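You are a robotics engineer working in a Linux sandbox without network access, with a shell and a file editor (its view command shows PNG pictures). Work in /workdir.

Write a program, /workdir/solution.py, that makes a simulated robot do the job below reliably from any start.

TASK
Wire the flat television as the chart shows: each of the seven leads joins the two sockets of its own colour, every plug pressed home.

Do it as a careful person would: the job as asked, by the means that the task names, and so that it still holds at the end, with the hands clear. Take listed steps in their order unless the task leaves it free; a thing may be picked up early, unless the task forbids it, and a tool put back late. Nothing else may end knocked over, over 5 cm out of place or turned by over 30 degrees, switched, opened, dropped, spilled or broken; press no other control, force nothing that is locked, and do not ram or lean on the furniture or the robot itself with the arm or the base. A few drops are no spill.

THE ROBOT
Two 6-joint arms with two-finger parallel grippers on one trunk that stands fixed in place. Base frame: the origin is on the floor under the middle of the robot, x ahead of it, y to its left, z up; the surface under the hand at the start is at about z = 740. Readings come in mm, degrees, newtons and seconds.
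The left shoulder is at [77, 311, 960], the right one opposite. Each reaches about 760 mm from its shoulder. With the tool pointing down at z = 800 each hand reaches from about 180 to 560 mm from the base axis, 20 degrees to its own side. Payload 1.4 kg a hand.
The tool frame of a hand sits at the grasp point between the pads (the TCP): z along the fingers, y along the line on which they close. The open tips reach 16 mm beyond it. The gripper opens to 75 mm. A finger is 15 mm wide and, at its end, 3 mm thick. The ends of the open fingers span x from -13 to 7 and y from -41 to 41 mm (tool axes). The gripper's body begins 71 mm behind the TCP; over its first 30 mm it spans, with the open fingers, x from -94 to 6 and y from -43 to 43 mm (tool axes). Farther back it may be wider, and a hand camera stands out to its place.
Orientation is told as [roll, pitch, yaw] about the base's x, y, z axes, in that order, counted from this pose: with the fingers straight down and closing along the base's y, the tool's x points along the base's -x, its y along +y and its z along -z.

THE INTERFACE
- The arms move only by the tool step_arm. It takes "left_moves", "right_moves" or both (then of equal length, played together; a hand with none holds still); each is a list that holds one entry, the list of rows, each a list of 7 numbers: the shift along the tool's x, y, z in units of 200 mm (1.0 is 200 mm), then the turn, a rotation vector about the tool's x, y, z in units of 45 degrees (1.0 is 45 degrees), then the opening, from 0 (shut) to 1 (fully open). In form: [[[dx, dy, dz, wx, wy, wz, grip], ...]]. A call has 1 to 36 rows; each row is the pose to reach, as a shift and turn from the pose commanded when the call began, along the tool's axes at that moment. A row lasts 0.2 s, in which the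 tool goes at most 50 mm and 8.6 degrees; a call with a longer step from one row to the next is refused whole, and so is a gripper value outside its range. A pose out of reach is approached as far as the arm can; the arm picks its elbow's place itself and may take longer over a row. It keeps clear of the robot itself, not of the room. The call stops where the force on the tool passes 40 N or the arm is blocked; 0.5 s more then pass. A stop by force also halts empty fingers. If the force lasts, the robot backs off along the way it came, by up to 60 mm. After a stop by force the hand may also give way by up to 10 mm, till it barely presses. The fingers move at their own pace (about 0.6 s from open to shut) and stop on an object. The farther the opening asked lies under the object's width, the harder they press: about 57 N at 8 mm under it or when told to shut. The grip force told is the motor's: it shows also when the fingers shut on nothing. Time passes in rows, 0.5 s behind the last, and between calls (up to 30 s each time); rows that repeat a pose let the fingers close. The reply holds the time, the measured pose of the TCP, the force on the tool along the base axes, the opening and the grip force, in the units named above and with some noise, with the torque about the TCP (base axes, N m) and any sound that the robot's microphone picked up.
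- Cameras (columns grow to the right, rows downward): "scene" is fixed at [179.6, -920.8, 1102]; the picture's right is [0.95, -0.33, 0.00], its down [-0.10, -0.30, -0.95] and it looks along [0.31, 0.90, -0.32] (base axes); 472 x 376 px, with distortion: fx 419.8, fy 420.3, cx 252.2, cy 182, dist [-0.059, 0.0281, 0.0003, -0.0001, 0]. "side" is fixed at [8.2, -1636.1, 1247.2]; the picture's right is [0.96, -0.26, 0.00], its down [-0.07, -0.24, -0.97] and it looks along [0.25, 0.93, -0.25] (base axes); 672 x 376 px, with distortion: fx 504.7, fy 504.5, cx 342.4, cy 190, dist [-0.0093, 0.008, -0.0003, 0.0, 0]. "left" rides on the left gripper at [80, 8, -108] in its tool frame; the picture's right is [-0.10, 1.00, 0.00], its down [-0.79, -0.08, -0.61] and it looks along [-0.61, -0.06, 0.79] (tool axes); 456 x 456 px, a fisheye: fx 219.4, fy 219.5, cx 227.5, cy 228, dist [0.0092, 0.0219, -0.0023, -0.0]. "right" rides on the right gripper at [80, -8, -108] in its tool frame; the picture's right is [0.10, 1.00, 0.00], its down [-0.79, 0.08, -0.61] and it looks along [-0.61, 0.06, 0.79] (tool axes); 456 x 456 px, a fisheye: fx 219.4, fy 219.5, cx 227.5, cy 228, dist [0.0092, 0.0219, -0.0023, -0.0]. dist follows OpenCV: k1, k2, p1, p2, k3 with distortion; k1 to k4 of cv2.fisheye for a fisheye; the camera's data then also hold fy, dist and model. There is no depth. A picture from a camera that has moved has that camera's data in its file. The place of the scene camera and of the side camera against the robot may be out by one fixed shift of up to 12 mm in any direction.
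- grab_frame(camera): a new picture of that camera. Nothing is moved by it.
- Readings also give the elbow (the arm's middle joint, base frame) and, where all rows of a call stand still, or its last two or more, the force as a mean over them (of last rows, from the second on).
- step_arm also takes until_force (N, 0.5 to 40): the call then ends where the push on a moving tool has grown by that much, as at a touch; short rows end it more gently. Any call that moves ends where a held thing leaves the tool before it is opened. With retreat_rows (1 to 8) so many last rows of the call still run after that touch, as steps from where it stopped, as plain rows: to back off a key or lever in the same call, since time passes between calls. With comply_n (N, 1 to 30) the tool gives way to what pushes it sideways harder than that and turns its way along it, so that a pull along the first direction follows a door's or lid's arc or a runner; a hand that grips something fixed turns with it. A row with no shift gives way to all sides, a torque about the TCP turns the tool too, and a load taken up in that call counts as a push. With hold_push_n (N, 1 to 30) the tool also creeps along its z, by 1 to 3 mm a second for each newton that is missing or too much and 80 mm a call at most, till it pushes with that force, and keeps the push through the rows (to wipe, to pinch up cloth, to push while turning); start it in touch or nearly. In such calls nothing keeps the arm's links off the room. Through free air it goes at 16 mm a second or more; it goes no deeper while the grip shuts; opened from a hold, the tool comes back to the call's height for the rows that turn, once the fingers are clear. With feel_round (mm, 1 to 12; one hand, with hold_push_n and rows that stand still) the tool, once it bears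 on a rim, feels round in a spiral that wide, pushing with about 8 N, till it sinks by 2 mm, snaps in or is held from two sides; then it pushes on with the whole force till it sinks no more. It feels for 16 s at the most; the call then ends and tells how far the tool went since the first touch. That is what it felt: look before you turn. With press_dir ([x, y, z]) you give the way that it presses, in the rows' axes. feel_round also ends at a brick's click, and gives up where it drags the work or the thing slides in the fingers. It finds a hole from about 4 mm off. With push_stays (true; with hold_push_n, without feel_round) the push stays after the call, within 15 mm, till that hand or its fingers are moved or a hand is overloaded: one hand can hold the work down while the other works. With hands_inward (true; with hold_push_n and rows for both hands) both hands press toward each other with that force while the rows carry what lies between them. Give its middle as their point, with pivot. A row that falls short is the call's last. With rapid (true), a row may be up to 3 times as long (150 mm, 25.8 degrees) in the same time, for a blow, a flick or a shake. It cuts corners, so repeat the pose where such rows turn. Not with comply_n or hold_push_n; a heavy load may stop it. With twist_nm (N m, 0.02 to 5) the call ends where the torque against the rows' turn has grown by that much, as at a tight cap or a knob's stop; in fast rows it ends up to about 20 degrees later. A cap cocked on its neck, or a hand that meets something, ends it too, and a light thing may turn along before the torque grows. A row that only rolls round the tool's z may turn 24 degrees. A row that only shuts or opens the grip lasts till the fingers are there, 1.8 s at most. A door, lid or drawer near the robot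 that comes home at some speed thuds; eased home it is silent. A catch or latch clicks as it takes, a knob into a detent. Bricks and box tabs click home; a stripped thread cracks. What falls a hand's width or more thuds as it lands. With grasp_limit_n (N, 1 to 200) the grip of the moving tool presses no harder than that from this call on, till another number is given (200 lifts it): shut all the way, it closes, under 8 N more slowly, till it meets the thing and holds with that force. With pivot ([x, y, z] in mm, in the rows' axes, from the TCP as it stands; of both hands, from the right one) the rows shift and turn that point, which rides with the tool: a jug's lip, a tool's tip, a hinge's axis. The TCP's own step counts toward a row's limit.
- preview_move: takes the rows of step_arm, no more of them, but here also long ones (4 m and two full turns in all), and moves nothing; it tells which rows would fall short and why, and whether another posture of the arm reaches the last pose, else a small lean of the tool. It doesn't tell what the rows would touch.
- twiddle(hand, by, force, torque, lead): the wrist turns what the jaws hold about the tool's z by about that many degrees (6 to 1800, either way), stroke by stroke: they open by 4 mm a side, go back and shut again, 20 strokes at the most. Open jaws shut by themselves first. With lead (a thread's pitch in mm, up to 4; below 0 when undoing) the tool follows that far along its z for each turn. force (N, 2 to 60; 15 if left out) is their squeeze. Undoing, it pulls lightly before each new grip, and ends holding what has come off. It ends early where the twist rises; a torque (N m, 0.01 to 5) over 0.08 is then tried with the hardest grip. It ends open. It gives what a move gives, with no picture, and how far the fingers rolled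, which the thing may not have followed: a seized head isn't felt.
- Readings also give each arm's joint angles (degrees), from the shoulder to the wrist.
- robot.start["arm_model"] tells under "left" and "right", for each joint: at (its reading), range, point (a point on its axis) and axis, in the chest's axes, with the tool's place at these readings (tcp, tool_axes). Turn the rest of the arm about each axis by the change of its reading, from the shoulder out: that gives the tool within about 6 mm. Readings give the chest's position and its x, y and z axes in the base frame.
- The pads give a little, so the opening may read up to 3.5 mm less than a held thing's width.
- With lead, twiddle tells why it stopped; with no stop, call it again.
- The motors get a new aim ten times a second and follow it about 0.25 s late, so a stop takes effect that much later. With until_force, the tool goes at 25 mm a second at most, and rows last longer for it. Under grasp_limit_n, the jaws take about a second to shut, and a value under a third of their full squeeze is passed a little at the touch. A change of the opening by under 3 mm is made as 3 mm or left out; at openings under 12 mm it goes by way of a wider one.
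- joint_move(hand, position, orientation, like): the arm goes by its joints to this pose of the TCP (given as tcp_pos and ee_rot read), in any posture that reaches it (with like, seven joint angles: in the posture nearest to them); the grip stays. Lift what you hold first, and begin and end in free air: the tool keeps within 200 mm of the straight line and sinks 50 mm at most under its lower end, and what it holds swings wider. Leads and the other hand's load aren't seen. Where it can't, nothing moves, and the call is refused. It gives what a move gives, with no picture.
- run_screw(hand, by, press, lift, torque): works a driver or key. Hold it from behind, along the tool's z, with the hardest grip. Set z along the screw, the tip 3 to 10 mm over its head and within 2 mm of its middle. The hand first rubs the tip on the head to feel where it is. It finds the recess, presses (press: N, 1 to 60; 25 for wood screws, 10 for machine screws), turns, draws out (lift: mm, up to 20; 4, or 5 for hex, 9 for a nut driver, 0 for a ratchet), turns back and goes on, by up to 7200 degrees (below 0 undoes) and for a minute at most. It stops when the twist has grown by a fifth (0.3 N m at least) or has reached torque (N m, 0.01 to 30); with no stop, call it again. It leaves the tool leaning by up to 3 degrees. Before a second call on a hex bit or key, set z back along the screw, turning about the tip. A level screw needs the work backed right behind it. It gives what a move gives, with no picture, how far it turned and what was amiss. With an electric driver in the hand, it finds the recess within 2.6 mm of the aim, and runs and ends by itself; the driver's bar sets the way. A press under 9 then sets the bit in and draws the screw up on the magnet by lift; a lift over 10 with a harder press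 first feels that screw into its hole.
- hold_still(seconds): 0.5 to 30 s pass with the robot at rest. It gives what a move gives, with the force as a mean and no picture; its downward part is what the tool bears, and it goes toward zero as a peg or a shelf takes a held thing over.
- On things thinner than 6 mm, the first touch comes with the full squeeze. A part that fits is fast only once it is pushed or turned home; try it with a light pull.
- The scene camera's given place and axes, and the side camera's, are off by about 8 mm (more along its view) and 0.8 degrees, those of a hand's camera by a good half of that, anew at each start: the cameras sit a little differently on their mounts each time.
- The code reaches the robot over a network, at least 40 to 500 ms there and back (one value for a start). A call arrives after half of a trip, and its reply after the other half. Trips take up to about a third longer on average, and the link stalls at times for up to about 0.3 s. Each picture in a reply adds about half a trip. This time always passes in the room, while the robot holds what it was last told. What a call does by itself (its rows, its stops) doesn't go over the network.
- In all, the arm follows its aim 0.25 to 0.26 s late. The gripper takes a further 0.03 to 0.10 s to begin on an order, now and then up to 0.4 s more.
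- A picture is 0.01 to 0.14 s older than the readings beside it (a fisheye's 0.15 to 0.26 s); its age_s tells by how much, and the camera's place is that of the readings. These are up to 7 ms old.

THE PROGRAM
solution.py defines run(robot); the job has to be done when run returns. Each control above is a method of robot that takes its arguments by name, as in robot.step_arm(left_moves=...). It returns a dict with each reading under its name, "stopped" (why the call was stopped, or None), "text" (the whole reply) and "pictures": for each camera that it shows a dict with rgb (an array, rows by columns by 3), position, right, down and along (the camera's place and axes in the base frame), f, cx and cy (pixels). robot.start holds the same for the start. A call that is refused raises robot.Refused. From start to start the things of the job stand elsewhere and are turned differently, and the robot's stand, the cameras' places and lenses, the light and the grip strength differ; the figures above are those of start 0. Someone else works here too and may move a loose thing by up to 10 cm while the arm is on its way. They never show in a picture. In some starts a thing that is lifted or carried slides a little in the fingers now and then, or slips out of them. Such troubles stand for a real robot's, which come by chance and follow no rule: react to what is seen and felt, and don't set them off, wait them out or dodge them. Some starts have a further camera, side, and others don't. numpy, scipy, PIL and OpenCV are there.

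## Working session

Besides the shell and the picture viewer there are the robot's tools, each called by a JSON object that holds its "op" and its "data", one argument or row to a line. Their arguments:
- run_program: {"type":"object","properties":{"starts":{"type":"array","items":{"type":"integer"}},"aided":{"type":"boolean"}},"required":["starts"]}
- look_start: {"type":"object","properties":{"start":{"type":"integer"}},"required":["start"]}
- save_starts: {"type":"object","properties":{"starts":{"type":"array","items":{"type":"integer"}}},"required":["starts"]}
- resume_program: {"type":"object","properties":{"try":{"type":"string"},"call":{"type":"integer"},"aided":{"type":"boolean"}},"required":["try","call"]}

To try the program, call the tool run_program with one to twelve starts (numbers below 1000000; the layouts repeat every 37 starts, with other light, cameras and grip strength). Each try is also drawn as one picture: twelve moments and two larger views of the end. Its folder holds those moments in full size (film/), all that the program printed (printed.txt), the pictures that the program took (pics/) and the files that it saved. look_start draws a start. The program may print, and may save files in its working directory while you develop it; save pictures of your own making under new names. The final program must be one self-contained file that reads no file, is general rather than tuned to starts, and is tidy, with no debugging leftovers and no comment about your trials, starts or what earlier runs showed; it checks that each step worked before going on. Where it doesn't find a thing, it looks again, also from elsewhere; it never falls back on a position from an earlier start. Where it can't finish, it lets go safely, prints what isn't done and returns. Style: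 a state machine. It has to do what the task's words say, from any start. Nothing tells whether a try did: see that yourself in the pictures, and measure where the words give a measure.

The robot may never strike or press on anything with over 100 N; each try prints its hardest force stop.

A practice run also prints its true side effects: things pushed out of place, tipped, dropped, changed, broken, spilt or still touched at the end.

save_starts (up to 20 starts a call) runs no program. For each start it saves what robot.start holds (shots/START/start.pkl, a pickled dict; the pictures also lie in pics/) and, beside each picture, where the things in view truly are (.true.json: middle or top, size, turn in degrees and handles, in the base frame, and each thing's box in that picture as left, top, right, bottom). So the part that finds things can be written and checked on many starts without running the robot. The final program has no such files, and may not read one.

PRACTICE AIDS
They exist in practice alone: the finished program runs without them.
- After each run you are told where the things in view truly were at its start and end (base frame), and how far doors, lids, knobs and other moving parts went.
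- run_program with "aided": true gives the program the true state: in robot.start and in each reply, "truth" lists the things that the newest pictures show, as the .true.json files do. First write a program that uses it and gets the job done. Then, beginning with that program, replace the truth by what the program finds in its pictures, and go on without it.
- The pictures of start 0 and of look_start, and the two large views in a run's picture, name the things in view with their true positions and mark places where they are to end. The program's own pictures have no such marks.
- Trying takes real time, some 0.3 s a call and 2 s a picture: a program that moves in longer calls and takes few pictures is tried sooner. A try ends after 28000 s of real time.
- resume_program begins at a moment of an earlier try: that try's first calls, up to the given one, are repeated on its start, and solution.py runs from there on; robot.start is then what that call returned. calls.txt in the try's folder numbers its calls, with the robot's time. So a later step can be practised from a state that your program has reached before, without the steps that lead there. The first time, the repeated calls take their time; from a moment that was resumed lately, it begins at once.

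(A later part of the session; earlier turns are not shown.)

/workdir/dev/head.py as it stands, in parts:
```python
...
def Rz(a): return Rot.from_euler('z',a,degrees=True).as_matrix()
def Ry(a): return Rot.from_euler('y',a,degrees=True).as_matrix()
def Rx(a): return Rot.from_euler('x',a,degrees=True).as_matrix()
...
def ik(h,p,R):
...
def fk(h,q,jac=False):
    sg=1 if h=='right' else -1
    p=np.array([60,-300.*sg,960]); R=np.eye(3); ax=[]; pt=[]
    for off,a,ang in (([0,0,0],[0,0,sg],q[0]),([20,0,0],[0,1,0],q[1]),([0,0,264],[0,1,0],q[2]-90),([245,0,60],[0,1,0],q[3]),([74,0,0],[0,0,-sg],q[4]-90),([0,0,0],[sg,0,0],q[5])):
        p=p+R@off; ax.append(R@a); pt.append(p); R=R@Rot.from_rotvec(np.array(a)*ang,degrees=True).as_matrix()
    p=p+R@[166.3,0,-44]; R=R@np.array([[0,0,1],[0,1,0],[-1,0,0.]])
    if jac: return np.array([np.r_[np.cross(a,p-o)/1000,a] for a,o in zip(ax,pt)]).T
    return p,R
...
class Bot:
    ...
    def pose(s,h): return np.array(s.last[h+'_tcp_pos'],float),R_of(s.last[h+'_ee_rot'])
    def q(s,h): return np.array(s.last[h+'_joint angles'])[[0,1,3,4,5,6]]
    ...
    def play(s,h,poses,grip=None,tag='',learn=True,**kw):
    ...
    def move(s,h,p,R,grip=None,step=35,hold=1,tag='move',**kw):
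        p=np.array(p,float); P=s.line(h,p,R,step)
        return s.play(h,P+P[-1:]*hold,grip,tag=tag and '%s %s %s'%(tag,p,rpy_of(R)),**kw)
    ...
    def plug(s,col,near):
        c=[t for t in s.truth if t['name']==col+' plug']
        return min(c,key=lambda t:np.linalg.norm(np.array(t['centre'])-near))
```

```bash
cd /workdir; cat > dev/x1.py <<'EOF'
K=np.array([80,80,80,10,10,10.])
def run(robot):
    b=Bot(robot); h='right'; b.grip[h]=0
    S=np.array([437.5,-29.8,779]); beta=55.5; ax=np.array([np.sin(np.radians(beta)),0,np.cos(np.radians(beta))])
    def tip():
        t=b.plug('red',b.pose(h)[0]); return np.array(t['centre'])+13.5*b.pose(h)[1]@ax-S
    def ty():
        t=b.plug('red',b.pose(h)[0]); return t['yaw'],t['tilt']
    def go(Q,**k):
        return b.play(h,[fk(h,q) for q in Q],tag=None,learn=False,**k)
    def dq(F): return np.degrees(fk(h,b.q(h),True).T@np.r_[F,0,0,0]/K)
    def ramp(qc,n,hold=2):
        c=b.qc[h].copy(); return go([c+(qc-c)*k/n for k in range(1,n+1)]+[qc]*hold)
    s=np.array([1,1,1,-1,1,1.]); A=np.array([1.5,3.5,3,3.5,3,2.5]); c=s*np.array([.4,.5,.5,.5,.8,.5])
    def approach(p,R):
        nonlocal c
        qd=ik(h,p,R); qc=qd+c
        go([qc-s*A]*2+[qc-s*A*k for k in (.5,.3,.15)]+[qc]*3); return b.q(h)-qd
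    Rn=b.pose(h)[1]
    b.move(h,b.pose(h)[0]+[0,0,15],Rn,tag=None)
    first=True
    for dx,dy,ty_,yaw in [(-2,-3,6,0),(-1,-1,6,0),(-4,-4,6,0),(-2,-3,0,0),(-2,-3,6,4),(-2,-3,6,-4),(-2,-3,10,0),(-2,-3,3,0),(-2,-3,6,8)]:
        R=Rz(yaw)@Ry(ty_)@Rn
        for k in range(2+first):
            p,Rm=b.pose(h); off=Rm.T@(tip()+S-p)
            e=approach(S+[dx,dy,7]-R@off,R); c=c-e*(1 if first and k==0 else .5)
        first=False
        p,Rm=b.pose(h); off=Rm.T@(tip()+S-p)
        approach(S+[dx,dy,1]-R@off,R); t0=tip(); q0=b.q(h); mid=c-s*np.array([.4,1.1,.8,.8,.8,.6])
        print((dx,dy,ty_,yaw),'at',t0,ty())
        for F,n in (([0,0,-5],2),([3,2,-5],3),([6,4,-5],4),([6,4,-14],3),([3,2,-26],4)):
            r=ramp(q0+mid+dq(F),n); print('    ',F,tip(),b.pose(h)[0]+b.pose(h)[1]@off-S,r[h+'_force'],ty(),'SNAP' if 'snap' in r['text'] else '','STOP' if r['stopped'] else '')
            if 'snap' in r['text'] or r['stopped']: break
        r=ramp(b.q(h)+mid,3)
        for f in (5,10,15,20,25,30,35):
            if tip()[2]>-2: break
            r=ramp(b.q(h)+mid+dq([0,0,f]),3)
        if f>5: print('    out at',f-5,tip(),ty(),[l for l in r['text'].split('\n') if 'heard' in l])
        b.move(h,b.pose(h)[0]-tip()+[0,0,25],Rn,tag=None)
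EOF
cat dev/head.py dev/x1.py > solution.py
```

```text
(no output)
```

{"op": "resume_program", "data": {
  "try": "006_start2",
  "call": 34,
  "aided": true
}}

```text
start 2: the program crashed; ended at 217 s after 88 calls; force stops 0; side effects: flat red a is still touched; picture: runs/012_start2/film.png
truly, at the start (base frame, mm): brown lead middle [291.0, -249.0, 744.0]; brown plug middle [195.0, -192.0, 748.0], turned -123.0 degrees; brown plug middle [387.0, -302.0, 748.0], turned -120.0 degrees; orange lead middle [419.0, 484.0, 744.0]; orange plug middle [304.0, 448.0, 748.0], turned -72.0 degrees; orange plug middle [534.0, 521.0, 748.0], turned -73.0 degrees; red lead middle [423.0, -359.0, 744.0]; red plug middle [299.0, -326.0, 748.0], turned -105.0 degrees; red plug middle [546.0, -392.0, 748.0], turned -105.0 degrees; blue lead middle [393.0, 283.0, 744.0]; blue plug middle [271.0, 285.0, 748.0], turned -91.0 degrees; blue plug middle [514.0, 280.0, 748.0], turned -91.0 degrees; yellow lead middle [327.0, 366.0, 744.0]; yellow plug middle [200.0, 376.0, 748.0], turned -94.0 degrees; yellow plug middle [455.0, 357.0, 748.0], turned -94.0 degrees; white lead middle [367.0, -230.0, 744.0]
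truly, at the end (base frame, mm): brown lead middle [291.0, -249.0, 744.0]; brown plug middle [195.0, -192.0, 748.0], turned -123.0 degrees; brown plug middle [387.0, -302.0, 748.0], turned -120.0 degrees; orange lead middle [419.0, 484.0, 744.0]; orange plug middle [304.0, 448.0, 748.0], turned -72.0 degrees; orange plug middle [534.0, 521.0, 748.0], turned -73.0 degrees; red lead middle [458.0, 40.0, 813.0]; red plug middle [438.0, -34.0, 801.0], turned 0.0 degrees; red plug middle [444.0, 25.0, 772.0], turned -25.0 degrees; blue lead middle [393.0, 283.0, 744.0]; blue plug middle [271.0, 285.0, 748.0], turned -91.0 degrees; blue plug middle [514.0, 280.0, 748.0], turned -91.0 degrees; yellow lead middle [327.0, 366.0, 744.0]; yellow plug middle [200.0, 376.0, 748.0], turned -94.0 degrees; yellow plug middle [455.0, 357.0, 748.0], turned -94.0 degrees; white lead middle [367.0, -230.0, 744.0]
3.0, 9)
     [0, 0, -5] [-1.3 -4.5 -0.3] [-0.3 -5.7 -1.2] [-3.1, -1.3, 5.3] (-4.0, 9)  
     [3, 2, -5] [ 0.9 -4.6 -0.3] [ 2.3 -5.  -0.5] [-5.1, -1.8, 2.4] (-4.0, 9)  
     [6, 4, -5] [ 1.  -3.5 -0.3] [ 3.4 -4.7 -0.2] [-8.1, -4.1, 4.2] (-4.0, 9)  
     [6, 4, -14] [ 0.9 -3.6 -0.3] [ 3.2 -6.7 -2.4] [-3.5, -3.5, 11.8] (-4.0, 9)  
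     [3, 2, -26] [ 0.8 -3.7 -0.3] [ 0.4 -7.4 -5.7] [-4.6, -1.7, 24.7] (-4.0, 9)  
(-2, -3, 10, 0) at [-2.1 -2.5  0.8] (1.0, 12)
     [0, 0, -5] [-1.1 -3.6 -0.2] [-1.3 -4.4 -0.4] [-3.6, -0.5, 4.4] (0.0, 12)  
     [3, 2, -5] [ 1.2 -2.6 -0.2] [ 2.7 -4.4 -0.1] [-1.9, -1.3, 3.9] (0.0, 12)  
     [6, 4, -5] [ 1.3 -1.6 -0.2] [ 3.9 -3.1  0.4] [-5.0, -3.7, 3.9] (1.0, 12)  
     [6, 4, -14] [ 0.2 -0.7 -1.2] [ 2.5 -3.8 -3.6] [-5.6, -2.5, 11.3] (1.0, 12)  
     [3, 2, -26] [ 0.1 -0.8 -2.2] [ 0.7 -5.2 -7. ] [-2.1, -1.8, 23.0] (1.0, 12)  
    out at 10 [ 7.5 14.6 22.6] (3.0, 9) []
(-2, -3, 3, 0) at [-1.4 -3.6  1.6] (1.0, 7)
     [0, 0, -5] [-1.4 -4.7  0.6] [-1.4 -5.2 -0.1] [-1.6, 0.9, 4.1] (0.0, 8)  
     [3, 2, -5] [ 1.8 -4.8 -0.4] [ 2.9 -4.7  0.1] [-2.3, -2.9, 5.1] (0.0, 7)  
     [6, 4, -5] [ 1.8 -4.7 -0.4] [ 4.4 -5.2  0.5] [-5.9, -3.5, 3.4] (0.0, 7)  
     [6, 4, -14] [ 1.8 -4.8 -0.4] [ 3.4 -6.3 -1.7] [-3.5, -2.9, 11.4] (0.0, 7)  
     [3, 2, -26] [ 1.6 -5.  -0.4] [-0.5 -8.1 -6. ] [-0.9, -1.4, 22.8] (0.0, 7)  
Traceback (most recent call last):
  File "solution.py", line 115, in run
    e=approach(S+[dx,dy,7]-R@off,R); c=c-e*(1 if first and k==0 else .5)
  File "solution.py", line 107, in approach
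    go([qc-s*A]*2+[qc-s*A*k for k in (.5,.3,.15)]+[qc]*3); return b.q(h)-qd
    ~~^^^^^^^^^^^^^^^^^^^^^^^^^^^^^^^^^^^^^^^^^^^^^^^^^^^
  File "solution.py", line 99, in go
    return b.play(h,[fk(h,q) for q in Q],tag=None,learn=False,**k)
           ~~~~~~^^^^^^^^^^^^^^^^^^^^^^^^^^^^^^^^^^^^^^^^^^^^^^^^^
  File "solution.py", line 60, in play
    s.last=rep=s.r.step_arm(**{h+'_moves':[rows]},**kw); s.truth=rep.get('truth') or s.truth
               ~~~~~~~~~~~~^^^^^^^^^^^^^^^^^^^^^^^^^^^^
Refused: row 1 steps farther than a row can; nothing moved
```

```bash
cd /workdir; cat runs/012_start2/printed.txt | cut -c1-300 | head -48
```

```text
(-2, -3, 6, 0) at [-2.2 -2.5  0.7] (1.0, 9)
     [0, 0, -5] [-2.2 -2.6  0.7] [-1.8 -4.1 -0.4] [-1.0, -1.3, 5.5] (0.0, 9)  
     [3, 2, -5] [ 1.1 -3.6 -0.3] [ 2.4 -3.9 -0.4] [-4.3, -2.2, 4.3] (0.0, 9)  
     [6, 4, -5] [ 1.1 -2.6 -0.4] [ 3.3 -3.1  0.2] [-6.9, -3.4, 2.6] (1.0, 8)  
     [6, 4, -14] [ 1.1 -2.7 -0.3] [ 2.7 -4.  -2. ] [-5.4, -3.7, 11.6] (1.0, 8)  
     [3, 2, -26] [ 1.  -2.8 -0.3] [ 0.7 -5.9 -5.9] [-2.0, -0.5, 23.0] (1.0, 8)  
(-1, -1, 6, 0) at [-1.3 -0.6  1.7] (0.0, 9)
     [0, 0, -5] [-2.3 -1.6  0.7] [-1.6 -3.3 -0.5] [-0.3, -0.9, 4.5] (0.0, 9)  
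     [3, 2, -5] [ 1.  -1.7 -0.3] [ 2.  -3.  -0.4] [-5.5, -2.5, 2.5] (0.0, 9)  
     [6, 4, -5] [ 1.  -0.6 -0.3] [ 3.1 -1.9  0.2] [-3.1, -2.1, 4.0] (0.0, 9)  
     [6, 4, -14] [ 1.   0.2 -0.3] [ 2.9 -3.3 -2.7] [-4.1, -1.7, 11.1] (0.0, 9)  
     [3, 2, -26] [-0.1 -0.9 -3.3] [ 0.2 -5.  -8.7] [-2.2, -0.4, 21.7] (0.0, 9)  
    out at 15 [23.4 28.5 52.5] (3.0, 3) []
(-4, -4, 6, 0) at [-4.1 -4.5  1.7] (0.0, 9)
     [0, 0, -5] [-4.1 -4.6  0.7] [-4.1 -6.1  0.1] [1.6, 0.3, 4.8] (0.0, 9)  
     [3, 2, -5] [ 0.2 -5.7 -0.4] [ 1.6 -6.1 -0.1] [-2.9, -1.7, 3.7] (0.0, 8)  
     [6, 4, -5] [ 1.3 -5.7 -0.4] [ 3.3 -5.6  0.4] [-3.5, -3.2, 4.2] (0.0, 8)  
     [6, 4, -14] [ 1.3 -5.8 -0.4] [ 2.7 -6.9 -2.1] [-2.5, -2.4, 12.6] (0.0, 8)  
     [3, 2, -26] [ 1.1 -5.9 -0.3] [-0.7 -9.  -5.8] [-1.7, -0.5, 23.7] (0.0, 8)  
(-2, -3, 0, 0) at [-1.8 -2.6  0.6] (1.0, 6)
     [0, 0, -5] [-1.8 -2.7  0.6] [-1.1 -5.1 -0.3] [1.5, -0.1, 4.9] (1.0, 6)  
     [3, 2, -5] [ 1.4 -3.7 -0.4] [ 2.2 -5.3 -0.6] [-4.4, -2.2, 2.4] (0.0, 6)  
     [6, 4, -5] [ 1.5 -2.7 -0.4] [ 3.  -3.6 -0.1] [-5.8, -3.0, 3.4] (1.0, 6)  
     [6, 4, -14] [ 1.5 -2.8 -0.4] [ 3.5 -6.4 -2.3] [-5.8, -3.3, 12.6] (1.0, 6)  
     [3, 2, -26] [ 1.2 -2.9 -0.4] [-1.1 -7.6 -6.3] [-1.4, -1.6, 23.8] (1.0, 6)  
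(-2, -3, 6, 4) at [-3.1 -2.7  1.7] (5.0, 9)
     [0, 0, -5] [-4.1 -3.8  0.7] [-3.  -4.5 -0.4] [1.1, -0.7, 4.5] (5.0, 9)  
     [3, 2, -5] [ 2.3 -3.8 -0.4] [ 3.4 -3.8 -0.2] [-1.1, -2.3, 2.6] (5.0, 9)  
     [6, 4, -5] [ 2.4 -3.8 -0.4] [ 4.5 -4.3  0. ] [-6.5, -2.6, 2.8] (5.0, 9)  
     [6, 4, -14] [ 1.4 -2.9 -0.3] [ 4.2 -5.6 -2.4] [-5.4, -3.1, 10.9] (5.0, 9)  
     [3, 2, -26] [ 1.3 -3.  -0.3] [ 2.  -6.9 -5.6] [-1.4, -0.7, 22.5] (5.0, 9)  
(-2, -3, 6, -4) at [-1.3 -3.5  0.7] (-3.0, 9)
     [0, 0, -5] [-1.3 -4.5 -0.3] [-0.3 -5.7 -1.2] [-3.1, -1.3, 5.3] (-4.0, 9)  
     [3, 2, -5] [ 0.9 -4.6 -0.3] [ 2.3 -5.  -0.5] [-5.1, -1.8, 2.4] (-4.0, 9)  
     [6, 4, -5] [ 1.  -3.5 -0.3] [ 3.4 -4.7 -0.2] [-8.1, -4.1, 4.2] (-4.0, 9)  
     [6, 4, -14] [ 0.9 -3.6 -0.3] [ 3.2 -6.7 -2.4] [-3.5, -3.5, 11.8] (-4.0, 9)  
     [3, 2, -26] [ 0.8 -3.7 -0.3] [ 0.4 -7.4 -5.7] [-4.6, -1.7, 24.7] (-4.0, 9)  
(-2, -3, 10, 0) at [-2.1 -2.5  0.8] (1.0, 12)
     [0, 0, -5] [-1.1 -3.6 -0.2] [-1.3 -4.4 -0.4] [-3.6, -0.5, 4.4] (0.0, 12)  
     [3, 2, -5] [ 1.2 -2.6 -0.2] [ 2.7 -4.4 -0.1] [-1.9, -1.3, 3.9] (0.0, 12)  
     [6, 4, -5] [ 1.3 -1.6 -0.2] [ 3.9 -3.1  0.4] [-5.0, -3.7, 3.9] (1.0, 12)  
     [6, 4, -14] [ 0.2 -0.7 -1.2] [ 2.5 -3.8 -3.6] [-5.6, -2.5, 11.3] (1.0, 12)  
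     [3, 2, -26] [ 0.1 -0.8 -2.2] [ 0.7 -5.2 -7. ] [-2.1, -1.8, 23.0] (1.0, 12)  
    out at 10 [ 7.5 14.6 22.6] (3.0, 9) []
(-2, -3, 3, 0) at [-1.4 -3.6  1.6] (1.0, 7)
     [0, 0, -5] [-1.4 -4.7  0.6] [-1.4 -5.2 -0.1] [-1.6, 0.9, 4.1] (0.0, 8)  
     [3, 2, -5] [ 1.8 -4.8 -0.4] [ 2.9 -4.7  0.1] [-2.3, -2.9, 5.1] (0.0, 7)  
     [6, 4, -5] [ 1.8 -4.7 -0.4] [ 4.4 -5.2  0.5] [-5.9, -3.5, 3.4] (0.0, 7)  
```

```bash
cd /workdir; cat > dev/x1.py <<'EOF'
K=np.array([80,80,80,10,10,10.])
def run(robot):
    b=Bot(robot); h='right'; b.grip[h]=0
    S=np.array([437.5,-29.8,779]); beta=55.5; ax=np.array([np.sin(np.radians(beta)),0,np.cos(np.radians(beta))])
    def tip():
        t=b.plug('red',b.pose(h)[0]); return np.array(t['centre'])+13.5*b.pose(h)[1]@ax-S
    def ty():
        t=b.plug('red',b.pose(h)[0]); return t['yaw'],t['tilt']
    def go(Q,**k):
        c=b.qc[h]; n=int(np.ceil(abs(Q[0]-c).max()/3.5)); Q=[c+(Q[0]-c)*k/n for k in range(1,n)]+list(Q)
        return b.play(h,[fk(h,q) for q in Q],tag=None,learn=False,**k)
    def dq(F):
        r=b.pose(h)[1]@(np.array([-3,0,10])+13.5*ax)/1000
        return np.degrees(fk(h,b.q(h),True).T@np.r_[F,np.cross(r,F)]/K)
    def ramp(qc,n,hold=2):
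        c=b.qc[h].copy(); n=max(n,int(np.ceil(abs(qc-c).max()/3.5))); return go([c+(qc-c)*k/n for k in range(1,n+1)]+[qc]*hold)
    s=np.array([1,1,1,-1,1,1.]); A=np.array([1.5,3.5,3,3.5,3,2.5]); c=s*np.array([.4,.5,.5,.5,.8,.5])
    def approach(p,R):
        qd=ik(h,p,R); qc=qd+c
        go([qc-s*A]*2+[qc-s*A*k for k in (.5,.3,.15)]+[qc]*3); return b.q(h)-qd
    Rn=b.pose(h)[1]
    b.move(h,b.pose(h)[0]+[0,0,15],Rn,tag=None)
    first=True
    for dx,dy,ty_,yaw,straight in [(-2,-3,6,0,0),(-2,-3,6,0,1),(-2,-3,6,4,1),(-2,-3,6,-4,1),(-2,-3,6,8,1),(-2,-3,6,-8,1),(-4,-5,6,0,1),(0,0,6,0,1)]:
        R=Rz(yaw)@Ry(ty_)@Rn
        for k in range(1+2*first):
            p,Rm=b.pose(h); off=Rm.T@(tip()+S-p)
            e=approach(S+[dx,dy,7]-R@off,R); c=c-e*(1 if first and k==0 else .5)
        first=False
        p,Rm=b.pose(h); off=Rm.T@(tip()+S-p)
        approach(S+[dx,dy,1]-R@off,R); t0=tip(); mid=c-s*np.array([.4,1.1,.8,.8,.8,.6])
        print((dx,dy,ty_,yaw,straight),'at',t0,ty())
        for i,(F,n) in enumerate((([0,0,-4],2),([6,0,-4],3),([2,10,-4],4),([1,4,-10],3),([0,0,-17],3),([0,0,-24],3),([0,0,-32],3))):
            q0=b.q(h); p,Rm=b.pose(h)
            if i>=3:
                R1=Rz(yaw)@Rx(-5)@Rn if straight else R
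                if i==3: tp=p+Rm@off-[1.5,1.5,0]
                q0=ik(h,tp-R1@off,R1)
            r=ramp(q0+mid+dq(F),n); print('    ',F,tip(),b.pose(h)[0]+b.pose(h)[1]@off-S,r[h+'_force'],ty(),'SNAP' if 'snap' in r['text'] else '','STOP' if r['stopped'] else '')
            if 'snap' in r['text'] or r['stopped']: break
        r=ramp(b.q(h)+mid,3)
        for f in (5,10,15,20,25,30,35):
            if tip()[2]>-2: break
            r=ramp(b.q(h)+mid+dq([0,0,f]),3)
        if f>5: print('    out at',f-5,tip(),ty(),[l for l in r['text'].split('\n') if 'heard' in l])
        b.move(h,b.pose(h)[0]-tip()+[0,0,25],Rn,tag=None)
EOF
cat dev/head.py dev/x1.py > solution.py
```

```text
(no output)
```

{"op": "resume_program", "data": {
  "try": "006_start2",
  "call": 34,
  "aided": true
}}

```text
start 2: the program ran to its end; ended at 254 s after 105 calls; force stops 0; side effects: flat red a is still touched; picture: runs/013_start2/film.png
truly, at the start (base frame, mm): brown lead middle [291.0, -249.0, 744.0]; brown plug middle [195.0, -192.0, 748.0], turned -123.0 degrees; brown plug middle [387.0, -302.0, 748.0], turned -120.0 degrees; orange lead middle [419.0, 484.0, 744.0]; orange plug middle [304.0, 448.0, 748.0], turned -72.0 degrees; orange plug middle [534.0, 521.0, 748.0], turned -73.0 degrees; red lead middle [423.0, -359.0, 744.0]; red plug middle [299.0, -326.0, 748.0], turned -105.0 degrees; red plug middle [546.0, -392.0, 748.0], turned -105.0 degrees; blue lead middle [393.0, 283.0, 744.0]; blue plug middle [271.0, 285.0, 748.0], turned -91.0 degrees; blue plug middle [514.0, 280.0, 748.0], turned -91.0 degrees; yellow lead middle [327.0, 366.0, 744.0]; yellow plug middle [200.0, 376.0, 748.0], turned -94.0 degrees; yellow plug middle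 [455.0, 357.0, 748.0], turned -94.0 degrees; white lead middle [367.0, -230.0, 744.0]
truly, at the end (base frame, mm): brown lead middle [291.0, -249.0, 744.0]; brown plug middle [195.0, -192.0, 748.0], turned -123.0 degrees; brown plug middle [387.0, -302.0, 748.0], turned -120.0 degrees; orange lead middle [419.0, 484.0, 744.0]; orange plug middle [304.0, 448.0, 748.0], turned -72.0 degrees; orange plug middle [534.0, 521.0, 748.0], turned -73.0 degrees; red lead middle [454.0, 45.0, 813.0]; red plug middle [436.0, -27.0, 805.0], turned 1.0 degrees; red plug middle [443.0, 23.0, 772.0], turned -21.0 degrees; blue lead middle [393.0, 283.0, 744.0]; blue plug middle [271.0, 285.0, 748.0], turned -91.0 degrees; blue plug middle [514.0, 280.0, 748.0], turned -91.0 degrees; yellow lead middle [327.0, 366.0, 744.0]; yellow plug middle [200.0, 376.0, 748.0], turned -94.0 degrees; yellow plug middle [455.0, 357.0, 748.0], turned -94.0 degrees; white lead middle [367.0, -230.0, 744.0]
-1.8 -4.1  0.5] [-4.0, -0.1, 3.7] (9.0, 9)  
     [6, 0, -4] [ 2.3 -3.9 -0.3] [ 5.3 -7.1 -0.4] [-7.8, -2.2, 4.2] (8.0, 9)  
     [2, 10, -4] [15.7 27.4 11.5] [16.4 28.5 12.6] [-2.8, -0.6, 1.4] (12.0, 2)  
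     [1, 4, -10] [  7.5  21.7 -12.1] [  7.2  22.5 -11.3] [-4.4, -1.6, 3.5] (9.0, 13)  
     [0, 0, -17] [  7.4  21.5 -12.1] [  6.9  18.2 -13.7] [0.0, 1.1, 8.7] (9.0, 13)  
     [0, 0, -24] [  7.3  22.4 -12.1] [  6.2  17.6 -15.1] [-2.0, 1.3, 15.4] (9.0, 13)  
     [0, 0, -32] [  7.2  22.4 -13.1] [  3.6  16.1 -18.4] [-2.7, 1.5, 22.4] (9.0, 13)  
    out at 10 [18.  44.1 13.6] (11.0, 8) []
(-2, -3, 6, -8, 1) at [-1.4 -3.3 -0.3] (-7.0, 9)
     [0, 0, -4] [-1.4 -3.4 -0.3] [-1.8 -4.7 -0.5] [-3.4, 0.1, 4.2] (-8.0, 9)  
     [6, 0, -4] [ 0.8 -4.5 -0.3] [ 4.1 -7.8 -0.4] [-6.0, -0.8, 4.1] (-8.0, 9)  
     [2, 10, -4] [ 7.7 21.5 12.5] [ 7.8 22.3 13.3] [-4.7, -1.8, 0.4] (-4.0, 3)  
     [1, 4, -10] [-7.5 14.8 -8.1] [-7.4 14.7 -7.8] [-4.3, -2.3, 2.2] (-6.0, 14)  
     [0, 0, -17] [-7.6 14.6 -8.1] [ -8.4  10.8 -10.1] [-2.1, 0.5, 8.4] (-7.0, 14)  
     [0, 0, -24] [-7.7 14.5 -8. ] [ -9.3  10.3 -11.7] [-1.2, 1.3, 16.0] (-7.0, 14)  
     [0, 0, -32] [-7.9 14.4 -8. ] [-12.4   8.1 -16. ] [-1.9, 1.0, 24.0] (-7.0, 14)  
    out at 10 [18.9 42.3 26.6] (-5.0, 7) []
(-4, -5, 6, 0, 1) at [-3.1 -4.6  1.7] (1.0, 9)
     [0, 0, -4] [-2.1 -5.7  0.7] [-1.9 -7.3  0. ] [-1.0, 0.2, 3.6] (0.0, 9)  
     [6, 0, -4] [ 2.2 -6.8  0.7] [  5.4 -10.6  -0.3] [-4.9, -1.6, 2.8] (0.0, 9)  
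     [2, 10, -4] [14.5 21.3 12.5] [14.8 21.9 14.1] [-2.3, -1.2, 0.4] (4.0, 2)  
     [1, 4, -10] [ -0.   15.7 -11.1] [  0.2  15.1 -10.5] [-4.0, -1.0, 1.9] (2.0, 14)  
     [0, 0, -17] [ -0.2  15.5 -11.1] [ -0.1  10.9 -12.7] [-2.6, 1.0, 8.0] (1.0, 14)  
     [0, 0, -24] [ -0.3  15.5 -11.1] [ -1.1  10.1 -14.1] [-2.2, 1.7, 14.9] (1.0, 14)  
     [0, 0, -32] [ -0.5  15.3 -11. ] [ -3.8   8.1 -17.2] [-2.1, 2.0, 22.4] (1.0, 14)  
    out at 10 [14.6 39.1 18.6] (3.0, 7) []
(0, 0, 6, 0, 1) at [ 0.8 -0.5  1.7] (1.0, 9)
     [0, 0, -4] [ 0.8 -1.6  0.7] [ 1.6 -2.6  0.8] [-2.6, -0.1, 3.4] (0.0, 9)  
     [6, 0, -4] [ 0.9 -1.7  0.7] [ 4.9 -5.2  0.3] [-5.4, -0.6, 3.4] (0.0, 9)  
     [2, 10, -4] [1.  1.5 0.6] [1.5 3.4 2.3] [-6.0, -7.2, 3.4] (1.0, 9)  
     [1, 4, -10] [ 2.6 14.6 -8.3] [ 3.5 14.1 -7.1] [4.3, 1.2, 4.5] (3.0, 9)  
     [0, 0, -17] [ 2.5 14.5 -8.3] [ 2.4  9.9 -9.9] [4.8, 5.7, 10.4] (3.0, 9)  
     [0, 0, -24] [ 2.7 14.6 -8.3] [ 4.5 12.7 -7.1] [1.8, -0.1, 1.3] (3.0, 9)  STOP
    out at 5 [ 6.9 17.8 -0.4] (3.0, 9) []
```

```bash
cd /workdir; cat runs/013_start2/printed.txt | cut -c1-300 | head -50
```

```text
(-2, -3, 6, 0, 0) at [-2.2 -3.6  0.7] (1.0, 9)
     [0, 0, -4] [-2.2 -3.6  0.7] [-1.8 -4.2 -0.1] [-0.7, -1.3, 4.2] (1.0, 9)  
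     [6, 0, -4] [ 1.1 -3.7 -0.3] [ 5.5 -7.6 -0.5] [-7.8, -0.9, 3.3] (0.0, 9)  
     [2, 10, -4] [10.1 21.3  9.5] [10.7 22.1 11.3] [-3.9, -1.8, 0.6] (4.0, 3)  
     [1, 4, -10] [ -0.1  15.8 -11.3] [ -0.6  16.4 -10.9] [-5.7, -2.1, 1.6] (1.0, 11)  
     [0, 0, -17] [ -0.3  15.6 -11.2] [ -0.4  11.5 -13.9] [-1.7, 2.8, 8.5] (1.0, 11)  
     [0, 0, -24] [ -0.4  15.6 -11.2] [ -1.4  11.3 -15.1] [-0.6, 1.8, 15.7] (1.0, 11)  
     [0, 0, -32] [ -0.5  15.4 -11.1] [ -4.    9.6 -18.2] [-2.4, 1.8, 23.2] (1.0, 12)  
    out at 10 [10.3 39.3 17.6] (3.0, 5) []
(-2, -3, 6, 0, 1) at [-3.1 -3.6  0.7] (0.0, 9)
     [0, 0, -4] [-3.1 -3.6  0.7] [-2.5 -4.1 -0. ] [0.1, -0.6, 3.4] (0.0, 9)  
     [6, 0, -4] [ 1.2 -4.7 -0.4] [ 5.9 -7.7 -0.4] [-3.8, -0.3, 3.2] (0.0, 8)  
     [2, 10, -4] [10.3 22.3 10.5] [11.4 22.8 11.6] [-4.4, -1.4, 0.7] (3.0, 2)  
     [1, 4, -10] [ -2.9  15.7 -11.1] [ -1.7  15.7 -10.6] [-4.2, -2.1, 2.8] (1.0, 13)  
     [0, 0, -17] [ -3.1  15.5 -11.1] [ -2.5  11.5 -13. ] [-3.3, -1.0, 8.2] (1.0, 13)  
     [0, 0, -24] [ -3.2  15.5 -11.1] [ -3.2  11.  -14.5] [-2.7, 1.1, 15.4] (1.0, 13)  
     [0, 0, -32] [ -3.3  15.4 -11. ] [ -6.    9.5 -17.7] [-0.3, 2.2, 21.5] (1.0, 13)  
    out at 10 [15.1 40.3 17.6] (3.0, 7) []
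(-2, -3, 6, 4, 1) at [-1.  -1.7  1.7] (4.0, 9)
     [0, 0, -4] [ 0.1 -3.9 -0.3] [-0.7 -4.7 -0.3] [0.5, -0.6, 4.1] (4.0, 9)  
     [6, 0, -4] [ 1.3 -3.9 -0.3] [ 5.3 -8.2 -0.5] [-2.9, -0.7, 5.4] (4.0, 9)  
     [2, 10, -4] [13.5 24.3 10.5] [13.2 24.  11.5] [-3.2, -0.8, -0.2] (8.0, 2)  
     [1, 4, -10] [  3.3  17.8 -12.2] [  3.   17.7 -10.7] [-3.7, -2.2, 3.2] (5.0, 13)  
     [0, 0, -17] [  3.2  17.6 -12.1] [  2.3  13.3 -13.2] [-3.1, 1.1, 8.0] (5.0, 13)  
     [0, 0, -24] [  3.1  18.5 -12.1] [  1.7  12.8 -14.7] [0.1, 1.4, 16.5] (5.0, 13)  
     [0, 0, -32] [  3.   18.4 -12.1] [ -1.1  11.1 -17.7] [0.2, 1.9, 21.4] (5.0, 13)  
    out at 10 [17.1 40.2 15.6] (7.0, 7) []
(-2, -3, 6, -4, 1) at [-3.3 -2.4  0.7] (-3.0, 9)
     [0, 0, -4] [-3.3 -2.5  0.7] [-3.3 -3.4 -0.1] [-0.6, 0.0, 3.5] (-3.0, 9)  
     [6, 0, -4] [ 1.  -3.6 -0.3] [ 4.5 -7.4 -0.5] [-5.4, -0.2, 3.8] (-4.0, 9)  
     [2, 10, -4] [10.1 22.5 10.5] [ 9.9 23.3 11.6] [-2.0, -2.0, 0.0] (0.0, 2)  
     [1, 4, -10] [ -6.3  15.7 -11.1] [ -6.2  15.5 -10.6] [-5.1, -3.0, 1.7] (-3.0, 14)  
     [0, 0, -17] [ -6.4  15.5 -11.1] [ -6.8  11.2 -13. ] [-2.2, 0.9, 8.8] (-3.0, 14)  
     [0, 0, -24] [ -6.5  15.5 -11. ] [ -7.5  10.6 -14.4] [-0.6, 1.1, 15.4] (-3.0, 14)  
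     [0, 0, -32] [ -6.7  15.4 -11. ] [-10.7   9.3 -17.7] [-1.0, 1.2, 23.1] (-3.0, 14)  
    out at 10 [14.9 40.1 18.6] (-1.0, 7) []
(-2, -3, 6, 8, 1) at [-2.  -2.8  0.7] (9.0, 9)
     [0, 0, -4] [-2.  -2.8  0.7] [-1.8 -4.1  0.5] [-4.0, -0.1, 3.7] (9.0, 9)  
     [6, 0, -4] [ 2.3 -3.9 -0.3] [ 5.3 -7.1 -0.4] [-7.8, -2.2, 4.2] (8.0, 9)  
     [2, 10, -4] [15.7 27.4 11.5] [16.4 28.5 12.6] [-2.8, -0.6, 1.4] (12.0, 2)  
     [1, 4, -10] [  7.5  21.7 -12.1] [  7.2  22.5 -11.3] [-4.4, -1.6, 3.5] (9.0, 13)  
     [0, 0, -17] [  7.4  21.5 -12.1] [  6.9  18.2 -13.7] [0.0, 1.1, 8.7] (9.0, 13)  
     [0, 0, -24] [  7.3  22.4 -12.1] [  6.2  17.6 -15.1] [-2.0, 1.3, 15.4] (9.0, 13)  
     [0, 0, -32] [  7.2  22.4 -13.1] [  3.6  16.1 -18.4] [-2.7, 1.5, 22.4] (9.0, 13)  
    out at 10 [18.  44.1 13.6] (11.0, 8) []
(-2, -3, 6, -8, 1) at [-1.4 -3.3 -0.3] (-7.0, 9)
     [0, 0, -4] [-1.4 -3.4 -0.3] [-1.8 -4.7 -0.5] [-3.4, 0.1, 4.2] (-8.0, 9)  
     [6, 0, -4] [ 0.8 -4.5 -0.3] [ 4.1 -7.8 -0.4] [-6.0, -0.8, 4.1] (-8.0, 9)  
     [2, 10, -4] [ 7.7 21.5 12.5] [ 7.8 22.3 13.3] [-4.7, -1.8, 0.4] (-4.0, 3)  
     [1, 4, -10] [-7.5 14.8 -8.1] [-7.4 14.7 -7.8] [-4.3, -2.3, 2.2] (-6.0, 14)  
```

```bash
cd /workdir; python3 - <<'EOF'
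s=open('dev/x1.py').read()
s=s.replace("(([0,0,-4],2),([6,0,-4],3),([2,10,-4],4),([1,4,-10],3),([0,0,-17],3),([0,0,-24],3),([0,0,-32],3))","(([0,2,-5],2),([6,4,-6],3),([4,11,-11],4),([1,5,-15],3),([0,2,-22],3),([0,2,-28],3),([0,2,-35],3))")
s=s.replace("if 'snap' in r['text'] or r['stopped']: break","if 'snap' in r['text'] or r['stopped'] or abs(tip()[:2]).max()>8: break")
s=s.replace("if tip()[2]>-2: break","if tip()[2]>-2 or abs(tip()[:2]).max()>8: break")
s=s.replace("tp=p+Rm@off-[1.5,1.5,0]","tp=p+Rm@off-[2.5,0,0]")
open('dev/x1.py','w').write(s)
EOF
cat dev/head.py dev/x1.py > solution.py
```

```text
(no output)
```

{"op": "resume_program", "data": {
  "try": "006_start2",
  "call": 34,
  "aided": true
}}

```text
start 2: the program ran to its end; ended at 213 s after 84 calls; force stops 0; side effects: flat red a is still touched; picture: runs/014_start2/film.png
truly, at the start (base frame, mm): brown lead middle [291.0, -249.0, 744.0]; brown plug middle [195.0, -192.0, 748.0], turned -123.0 degrees; brown plug middle [387.0, -302.0, 748.0], turned -120.0 degrees; orange lead middle [419.0, 484.0, 744.0]; orange plug middle [304.0, 448.0, 748.0], turned -72.0 degrees; orange plug middle [534.0, 521.0, 748.0], turned -73.0 degrees; red lead middle [423.0, -359.0, 744.0]; red plug middle [299.0, -326.0, 748.0], turned -105.0 degrees; red plug middle [546.0, -392.0, 748.0], turned -105.0 degrees; blue lead middle [393.0, 283.0, 744.0]; blue plug middle [271.0, 285.0, 748.0], turned -91.0 degrees; blue plug middle [514.0, 280.0, 748.0], turned -91.0 degrees; yellow lead middle [327.0, 366.0, 744.0]; yellow plug middle [200.0, 376.0, 748.0], turned -94.0 degrees; yellow plug middle [455.0, 357.0, 748.0], turned -94.0 degrees; white lead middle [367.0, -230.0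, 744.0]
truly, at the end (base frame, mm): brown lead middle [291.0, -249.0, 744.0]; brown plug middle [195.0, -192.0, 748.0], turned -123.0 degrees; brown plug middle [387.0, -302.0, 748.0], turned -120.0 degrees; orange lead middle [419.0, 484.0, 744.0]; orange plug middle [304.0, 448.0, 748.0], turned -72.0 degrees; orange plug middle [534.0, 521.0, 748.0], turned -73.0 degrees; red lead middle [452.0, 45.0, 823.0]; red plug middle [436.0, -26.0, 822.0], turned 1.0 degrees; red plug middle [444.0, 26.0, 772.0], turned -16.0 degrees; blue lead middle [393.0, 283.0, 744.0]; blue plug middle [271.0, 285.0, 748.0], turned -91.0 degrees; blue plug middle [514.0, 280.0, 748.0], turned -91.0 degrees; yellow lead middle [327.0, 366.0, 744.0]; yellow plug middle [200.0, 376.0, 748.0], turned -94.0 degrees; yellow plug middle [455.0, 357.0, 748.0], turned -94.0 degrees; white lead middle [367.0, -230.0, 744.0]
 [-2.4, -2.1, 1.4] (7.0, 4)  
(-2, -3, 6, -4, 1) at [-1.3 -4.4  0.7] (-4.0, 9)
     [0, 2, -5] [-1.3 -4.5  0.7] [-1.9 -4.   0.3] [-1.6, -1.7, 4.4] (-4.0, 9)  
     [6, 4, -6] [ 0.9 -3.5 -0.3] [ 4.1 -5.6  0.1] [-5.9, -3.2, 5.4] (-4.0, 9)  
     [4, 11, -11] [1.  0.7 0.6] [1.1 2.5 0.3] [-4.9, -8.2, 8.4] (-3.0, 8)  
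     [1, 5, -15] [-0.   0.3 -0.2] [-0.1 -0.1 -2.1] [0.8, -4.9, 15.4] (-4.0, 11)  
     [0, 2, -22] [-0.2  0.2 -0.2] [-3.3 -2.1 -4.7] [-0.5, -3.3, 20.5] (-4.0, 11)  
     [0, 2, -28] [-0.3 -0.9 -0.2] [-6.5 -3.8 -9. ] [2.4, -2.5, 25.4] (-4.0, 11)  
     [0, 2, -35] [-0.4 -1.  -1.2] [ -7.9  -5.  -12.9] [-1.3, -2.6, 31.6] (-4.0, 11)  
(-2, -3, 6, 8, 1) at [-3.  -3.8  0.7] (9.0, 9)
     [0, 2, -5] [-3.  -3.8  0.7] [-2.9 -3.9  1. ] [-1.5, -2.2, 4.3] (8.0, 9)  
     [6, 4, -6] [ 2.4 -2.8 -0.4] [ 4.7 -4.1  0.8] [-6.3, -3.7, 5.2] (9.0, 9)  
     [4, 11, -11] [22.1 19.9 -6.5] [23.1 19.6 -5. ] [-3.7, -0.4, 1.3] (11.0, 5)  
(-2, -3, 6, -8, 1) at [-1.4 -3.3  1.7] (-8.0, 9)
     [0, 2, -5] [-1.4 -4.4 -0.3] [-1.8 -4.5 -0.6] [-1.2, -0.8, 3.4] (-8.0, 9)  
     [6, 4, -6] [ 0.9 -4.5 -0.3] [ 3.8 -6.3 -0.4] [-8.8, -3.7, 3.3] (-8.0, 9)  
     [4, 11, -11] [ 1.   0.6 -0.4] [ 0.8  1.6 -0.6] [-3.0, -7.7, 7.5] (-7.0, 8)  
     [1, 5, -15] [0.7 0.3 0.8] [-0.2  0.  -1.7] [2.5, -3.0, 14.6] (-8.0, 11)  
     [0, 2, -22] [ 0.5  0.2 -0.2] [-5.  -3.1 -6.2] [1.7, -2.6, 21.2] (-8.0, 11)  
     [0, 2, -28] [-0.6  0.1 -0.2] [ -6.9  -4.2 -10. ] [-0.5, -3.6, 25.2] (-8.0, 11)  
     [0, 2, -35] [-0.6  0.  -0.2] [ -8.4  -5.1 -13. ] [-1.1, -3.0, 30.2] (-8.0, 11)  
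(-4, -5, 6, 0, 1) at [-3.2 -4.5  1.7] (1.0, 9)
     [0, 2, -5] [-4.1 -5.6  0.7] [-3.6 -5.4 -0. ] [-2.1, -1.1, 4.3] (1.0, 9)  
     [6, 4, -6] [ 2.3 -5.6  0.6] [ 4.5 -6.2 -0.2] [-7.1, -3.4, 4.3] (1.0, 8)  
     [4, 11, -11] [15.7 13.8 -3.5] [16.6 14.6 -3. ] [-3.9, -2.1, 2.4] (3.0, 5)  
(0, 0, 6, 0, 1) at [ 0.9 -0.5  2.7] (0.0, 9)
     [0, 2, -5] [ 0.9 -1.6  0.7] [ 0.2 -0.9  0.9] [0.7, -0.4, 3.1] (0.0, 9)  
     [6, 4, -6] [ 1.1  0.3 -0.3] [ 3.7 -1.8  0.2] [-7.5, -3.3, 3.1] (0.0, 9)  
     [4, 11, -11] [ 1.1  0.3 -0.3] [1.  2.8 0.1] [-3.1, -8.1, 10.3] (1.0, 9)  
     [1, 5, -15] [ 0.2 -1.  -3.2] [ 0.1 -0.4 -4. ] [2.6, -4.2, 14.2] (0.0, 12)  
     [0, 2, -22] [ 0.1 -1.1 -4.2] [-2.6 -2.5 -7.3] [0.7, -1.7, 18.2] (0.0, 12)  
     [0, 2, -28] [-0.  -1.2 -4.2] [ -5.7  -4.4 -10.8] [-2.2, -1.3, 24.9] (0.0, 12)  
     [0, 2, -35] [-0.1 -1.2 -4.1] [ -8.   -5.1 -15.5] [2.8, -1.7, 29.6] (0.0, 12)  
    out at 20 [38.7 42.2 73.7] (3.0, 9) []
```

```bash
cd /workdir; cat runs/014_start2/printed.txt | cut -c1-300 | head -42
```

```text
(-2, -3, 6, 0, 0) at [-2.2 -2.6  0.7] (0.0, 9)
     [0, 2, -5] [-2.2 -2.6  0.7] [-2.5 -2.4  0.5] [0.5, -2.0, 4.4] (0.0, 9)  
     [6, 4, -6] [ 1.1 -0.6 -0.4] [ 3.9 -3.6 -0.2] [-5.8, -3.6, 4.4] (0.0, 9)  
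     [4, 11, -11] [ 0.2  0.4 -0.4] [ 1.3  1.4 -0.2] [-4.1, -8.4, 10.6] (1.0, 8)  
     [1, 5, -15] [ 0.1  0.3 -0.3] [-0.2 -0.8 -2.6] [-1.7, -4.5, 13.8] (0.0, 8)  
     [0, 2, -22] [-0.1 -0.9 -3.3] [-2.5 -3.6 -7.5] [-1.4, -2.3, 18.1] (0.0, 9)  
     [0, 2, -28] [-0.2 -1.  -5.3] [ -4.9  -4.6 -11.6] [-3.1, -1.8, 24.7] (1.0, 9)  
     [0, 2, -35] [-0.4 -1.1 -5.2] [ -7.5  -6.1 -17.5] [-0.7, -1.6, 29.8] (1.0, 9)  
    out at 25 [ 36.6  49.4 100.8] (6.0, 12) []
(-2, -3, 6, 0, 1) at [-1.2 -3.6  2.7] (0.0, 9)
     [0, 2, -5] [-1.2 -4.7  0.7] [-2.1 -4.1  0.1] [-0.8, -1.2, 4.3] (0.0, 10)  
     [6, 4, -6] [ 1.1 -3.8 -0.3] [ 3.9 -5.8 -0.6] [-7.1, -3.6, 5.5] (0.0, 9)  
     [4, 11, -11] [16.4 15.8 -3.5] [16.  17.1 -3.2] [-1.9, -1.0, 2.2] (3.0, 4)  
(-2, -3, 6, 4, 1) at [-3.  -3.7  0.7] (5.0, 9)
     [0, 2, -5] [-3.  -3.7  0.7] [-2.5 -3.8  0.6] [-2.9, -2.1, 3.8] (5.0, 9)  
     [6, 4, -6] [ 2.4 -2.7 -0.4] [ 4.6 -4.9  0.4] [-5.5, -4.0, 4.8] (5.0, 8)  
     [4, 11, -11] [18.9 18.9 -4.5] [19.3 18.8 -2.7] [-2.4, -2.1, 1.4] (7.0, 4)  
(-2, -3, 6, -4, 1) at [-1.3 -4.4  0.7] (-4.0, 9)
     [0, 2, -5] [-1.3 -4.5  0.7] [-1.9 -4.   0.3] [-1.6, -1.7, 4.4] (-4.0, 9)  
     [6, 4, -6] [ 0.9 -3.5 -0.3] [ 4.1 -5.6  0.1] [-5.9, -3.2, 5.4] (-4.0, 9)  
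     [4, 11, -11] [1.  0.7 0.6] [1.1 2.5 0.3] [-4.9, -8.2, 8.4] (-3.0, 8)  
     [1, 5, -15] [-0.   0.3 -0.2] [-0.1 -0.1 -2.1] [0.8, -4.9, 15.4] (-4.0, 11)  
     [0, 2, -22] [-0.2  0.2 -0.2] [-3.3 -2.1 -4.7] [-0.5, -3.3, 20.5] (-4.0, 11)  
     [0, 2, -28] [-0.3 -0.9 -0.2] [-6.5 -3.8 -9. ] [2.4, -2.5, 25.4] (-4.0, 11)  
     [0, 2, -35] [-0.4 -1.  -1.2] [ -7.9  -5.  -12.9] [-1.3, -2.6, 31.6] (-4.0, 11)  
(-2, -3, 6, 8, 1) at [-3.  -3.8  0.7] (9.0, 9)
     [0, 2, -5] [-3.  -3.8  0.7] [-2.9 -3.9  1. ] [-1.5, -2.2, 4.3] (8.0, 9)  
     [6, 4, -6] [ 2.4 -2.8 -0.4] [ 4.7 -4.1  0.8] [-6.3, -3.7, 5.2] (9.0, 9)  
     [4, 11, -11] [22.1 19.9 -6.5] [23.1 19.6 -5. ] [-3.7, -0.4, 1.3] (11.0, 5)  
(-2, -3, 6, -8, 1) at [-1.4 -3.3  1.7] (-8.0, 9)
     [0, 2, -5] [-1.4 -4.4 -0.3] [-1.8 -4.5 -0.6] [-1.2, -0.8, 3.4] (-8.0, 9)  
     [6, 4, -6] [ 0.9 -4.5 -0.3] [ 3.8 -6.3 -0.4] [-8.8, -3.7, 3.3] (-8.0, 9)  
     [4, 11, -11] [ 1.   0.6 -0.4] [ 0.8  1.6 -0.6] [-3.0, -7.7, 7.5] (-7.0, 8)  
     [1, 5, -15] [0.7 0.3 0.8] [-0.2  0.  -1.7] [2.5, -3.0, 14.6] (-8.0, 11)  
     [0, 2, -22] [ 0.5  0.2 -0.2] [-5.  -3.1 -6.2] [1.7, -2.6, 21.2] (-8.0, 11)  
     [0, 2, -28] [-0.6  0.1 -0.2] [ -6.9  -4.2 -10. ] [-0.5, -3.6, 25.2] (-8.0, 11)  
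     [0, 2, -35] [-0.6  0.  -0.2] [ -8.4  -5.1 -13. ] [-1.1, -3.0, 30.2] (-8.0, 11)  
(-4, -5, 6, 0, 1) at [-3.2 -4.5  1.7] (1.0, 9)
     [0, 2, -5] [-4.1 -5.6  0.7] [-3.6 -5.4 -0. ] [-2.1, -1.1, 4.3] (1.0, 9)  
     [6, 4, -6] [ 2.3 -5.6  0.6] [ 4.5 -6.2 -0.2] [-7.1, -3.4, 4.3] (1.0, 8)  
     [4, 11, -11] [15.7 13.8 -3.5] [16.6 14.6 -3. ] [-3.9, -2.1, 2.4] (3.0, 5)  
(0, 0, 6, 0, 1) at [ 0.9 -0.5  2.7] (0.0, 9)
```

```bash
cd /workdir; python3 - <<'EOF'
s=open('dev/x1.py').read()
i=s.index("    for dx,dy,ty_")
s=s[:i]+'''    for dx,dy,lean,yaw in [(-2,-3,11,0),(-2,-3,11,4),(-2,-3,11,-4),(-4,-5,11,0),(-1,-1,11,0),(-2,-3,11,8),(-2,-3,8,0),(-2,-3,15,0)]:
        R=Rz(yaw)@Rx(5.5-lean)@Rn
        for k in range(1+2*first):
            p,Rm=b.pose(h); off=Rm.T@(tip()+S-p)
            e=approach(S+[dx,dy,7]-R@off,R); c=c-e*(1 if first and k==0 else .5)
        first=False
        p,Rm=b.pose(h); off=Rm.T@(tip()+S-p)
        approach(S+[dx,dy,2]-R@off,R); t0=tip(); mid=c-s*np.array([.4,1.1,.8,.8,.8,.6])
        print((dx,dy,lean,yaw),'at',t0,ty())
        R1=Rz(yaw)@Rx(5)@Rn
        for i,(F,n) in enumerate((([0,2,-5],2),([4,3,-6],4),([1,10,-11],5),([0,6,-13],5),([0,3,-20],3),([0,2,-27],3),([0,2,-35],3))):
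            q0=b.q(h); p,Rm=b.pose(h)
            if i>=3: q0=ik(h,p+Rm@off-R1@off,R1)
            r=ramp(q0+mid+dq(F),n); print('    ',F,tip(),b.pose(h)[0]+b.pose(h)[1]@off-S,r[h+'_force'],ty(),'SNAP' if 'snap' in r['text'] else '','STOP' if r['stopped'] else '')
            if 'snap' in r['text'] or r['stopped'] or abs(tip()[:2]).max()>8: break
        r=ramp(b.q(h)+mid,3)
        for f in (5,15,20,25,30,35):
            if tip()[2]>-2 or abs(tip()[:2]).max()>8: break
            r=ramp(b.q(h)+mid+dq([0,0,f]),3)
        if f>5: print('    out',f,tip(),ty(),[l for l in r['text'].split('\\n') if 'heard' in l])
        b.move(h,b.pose(h)[0]-tip()+[0,0,25],Rn,tag=None)
'''
open('dev/x1.py','w').write(s)
EOF
cat dev/head.py dev/x1.py > solution.py; pip list 2>/dev/null | head -40
```

```text
(no output)
```

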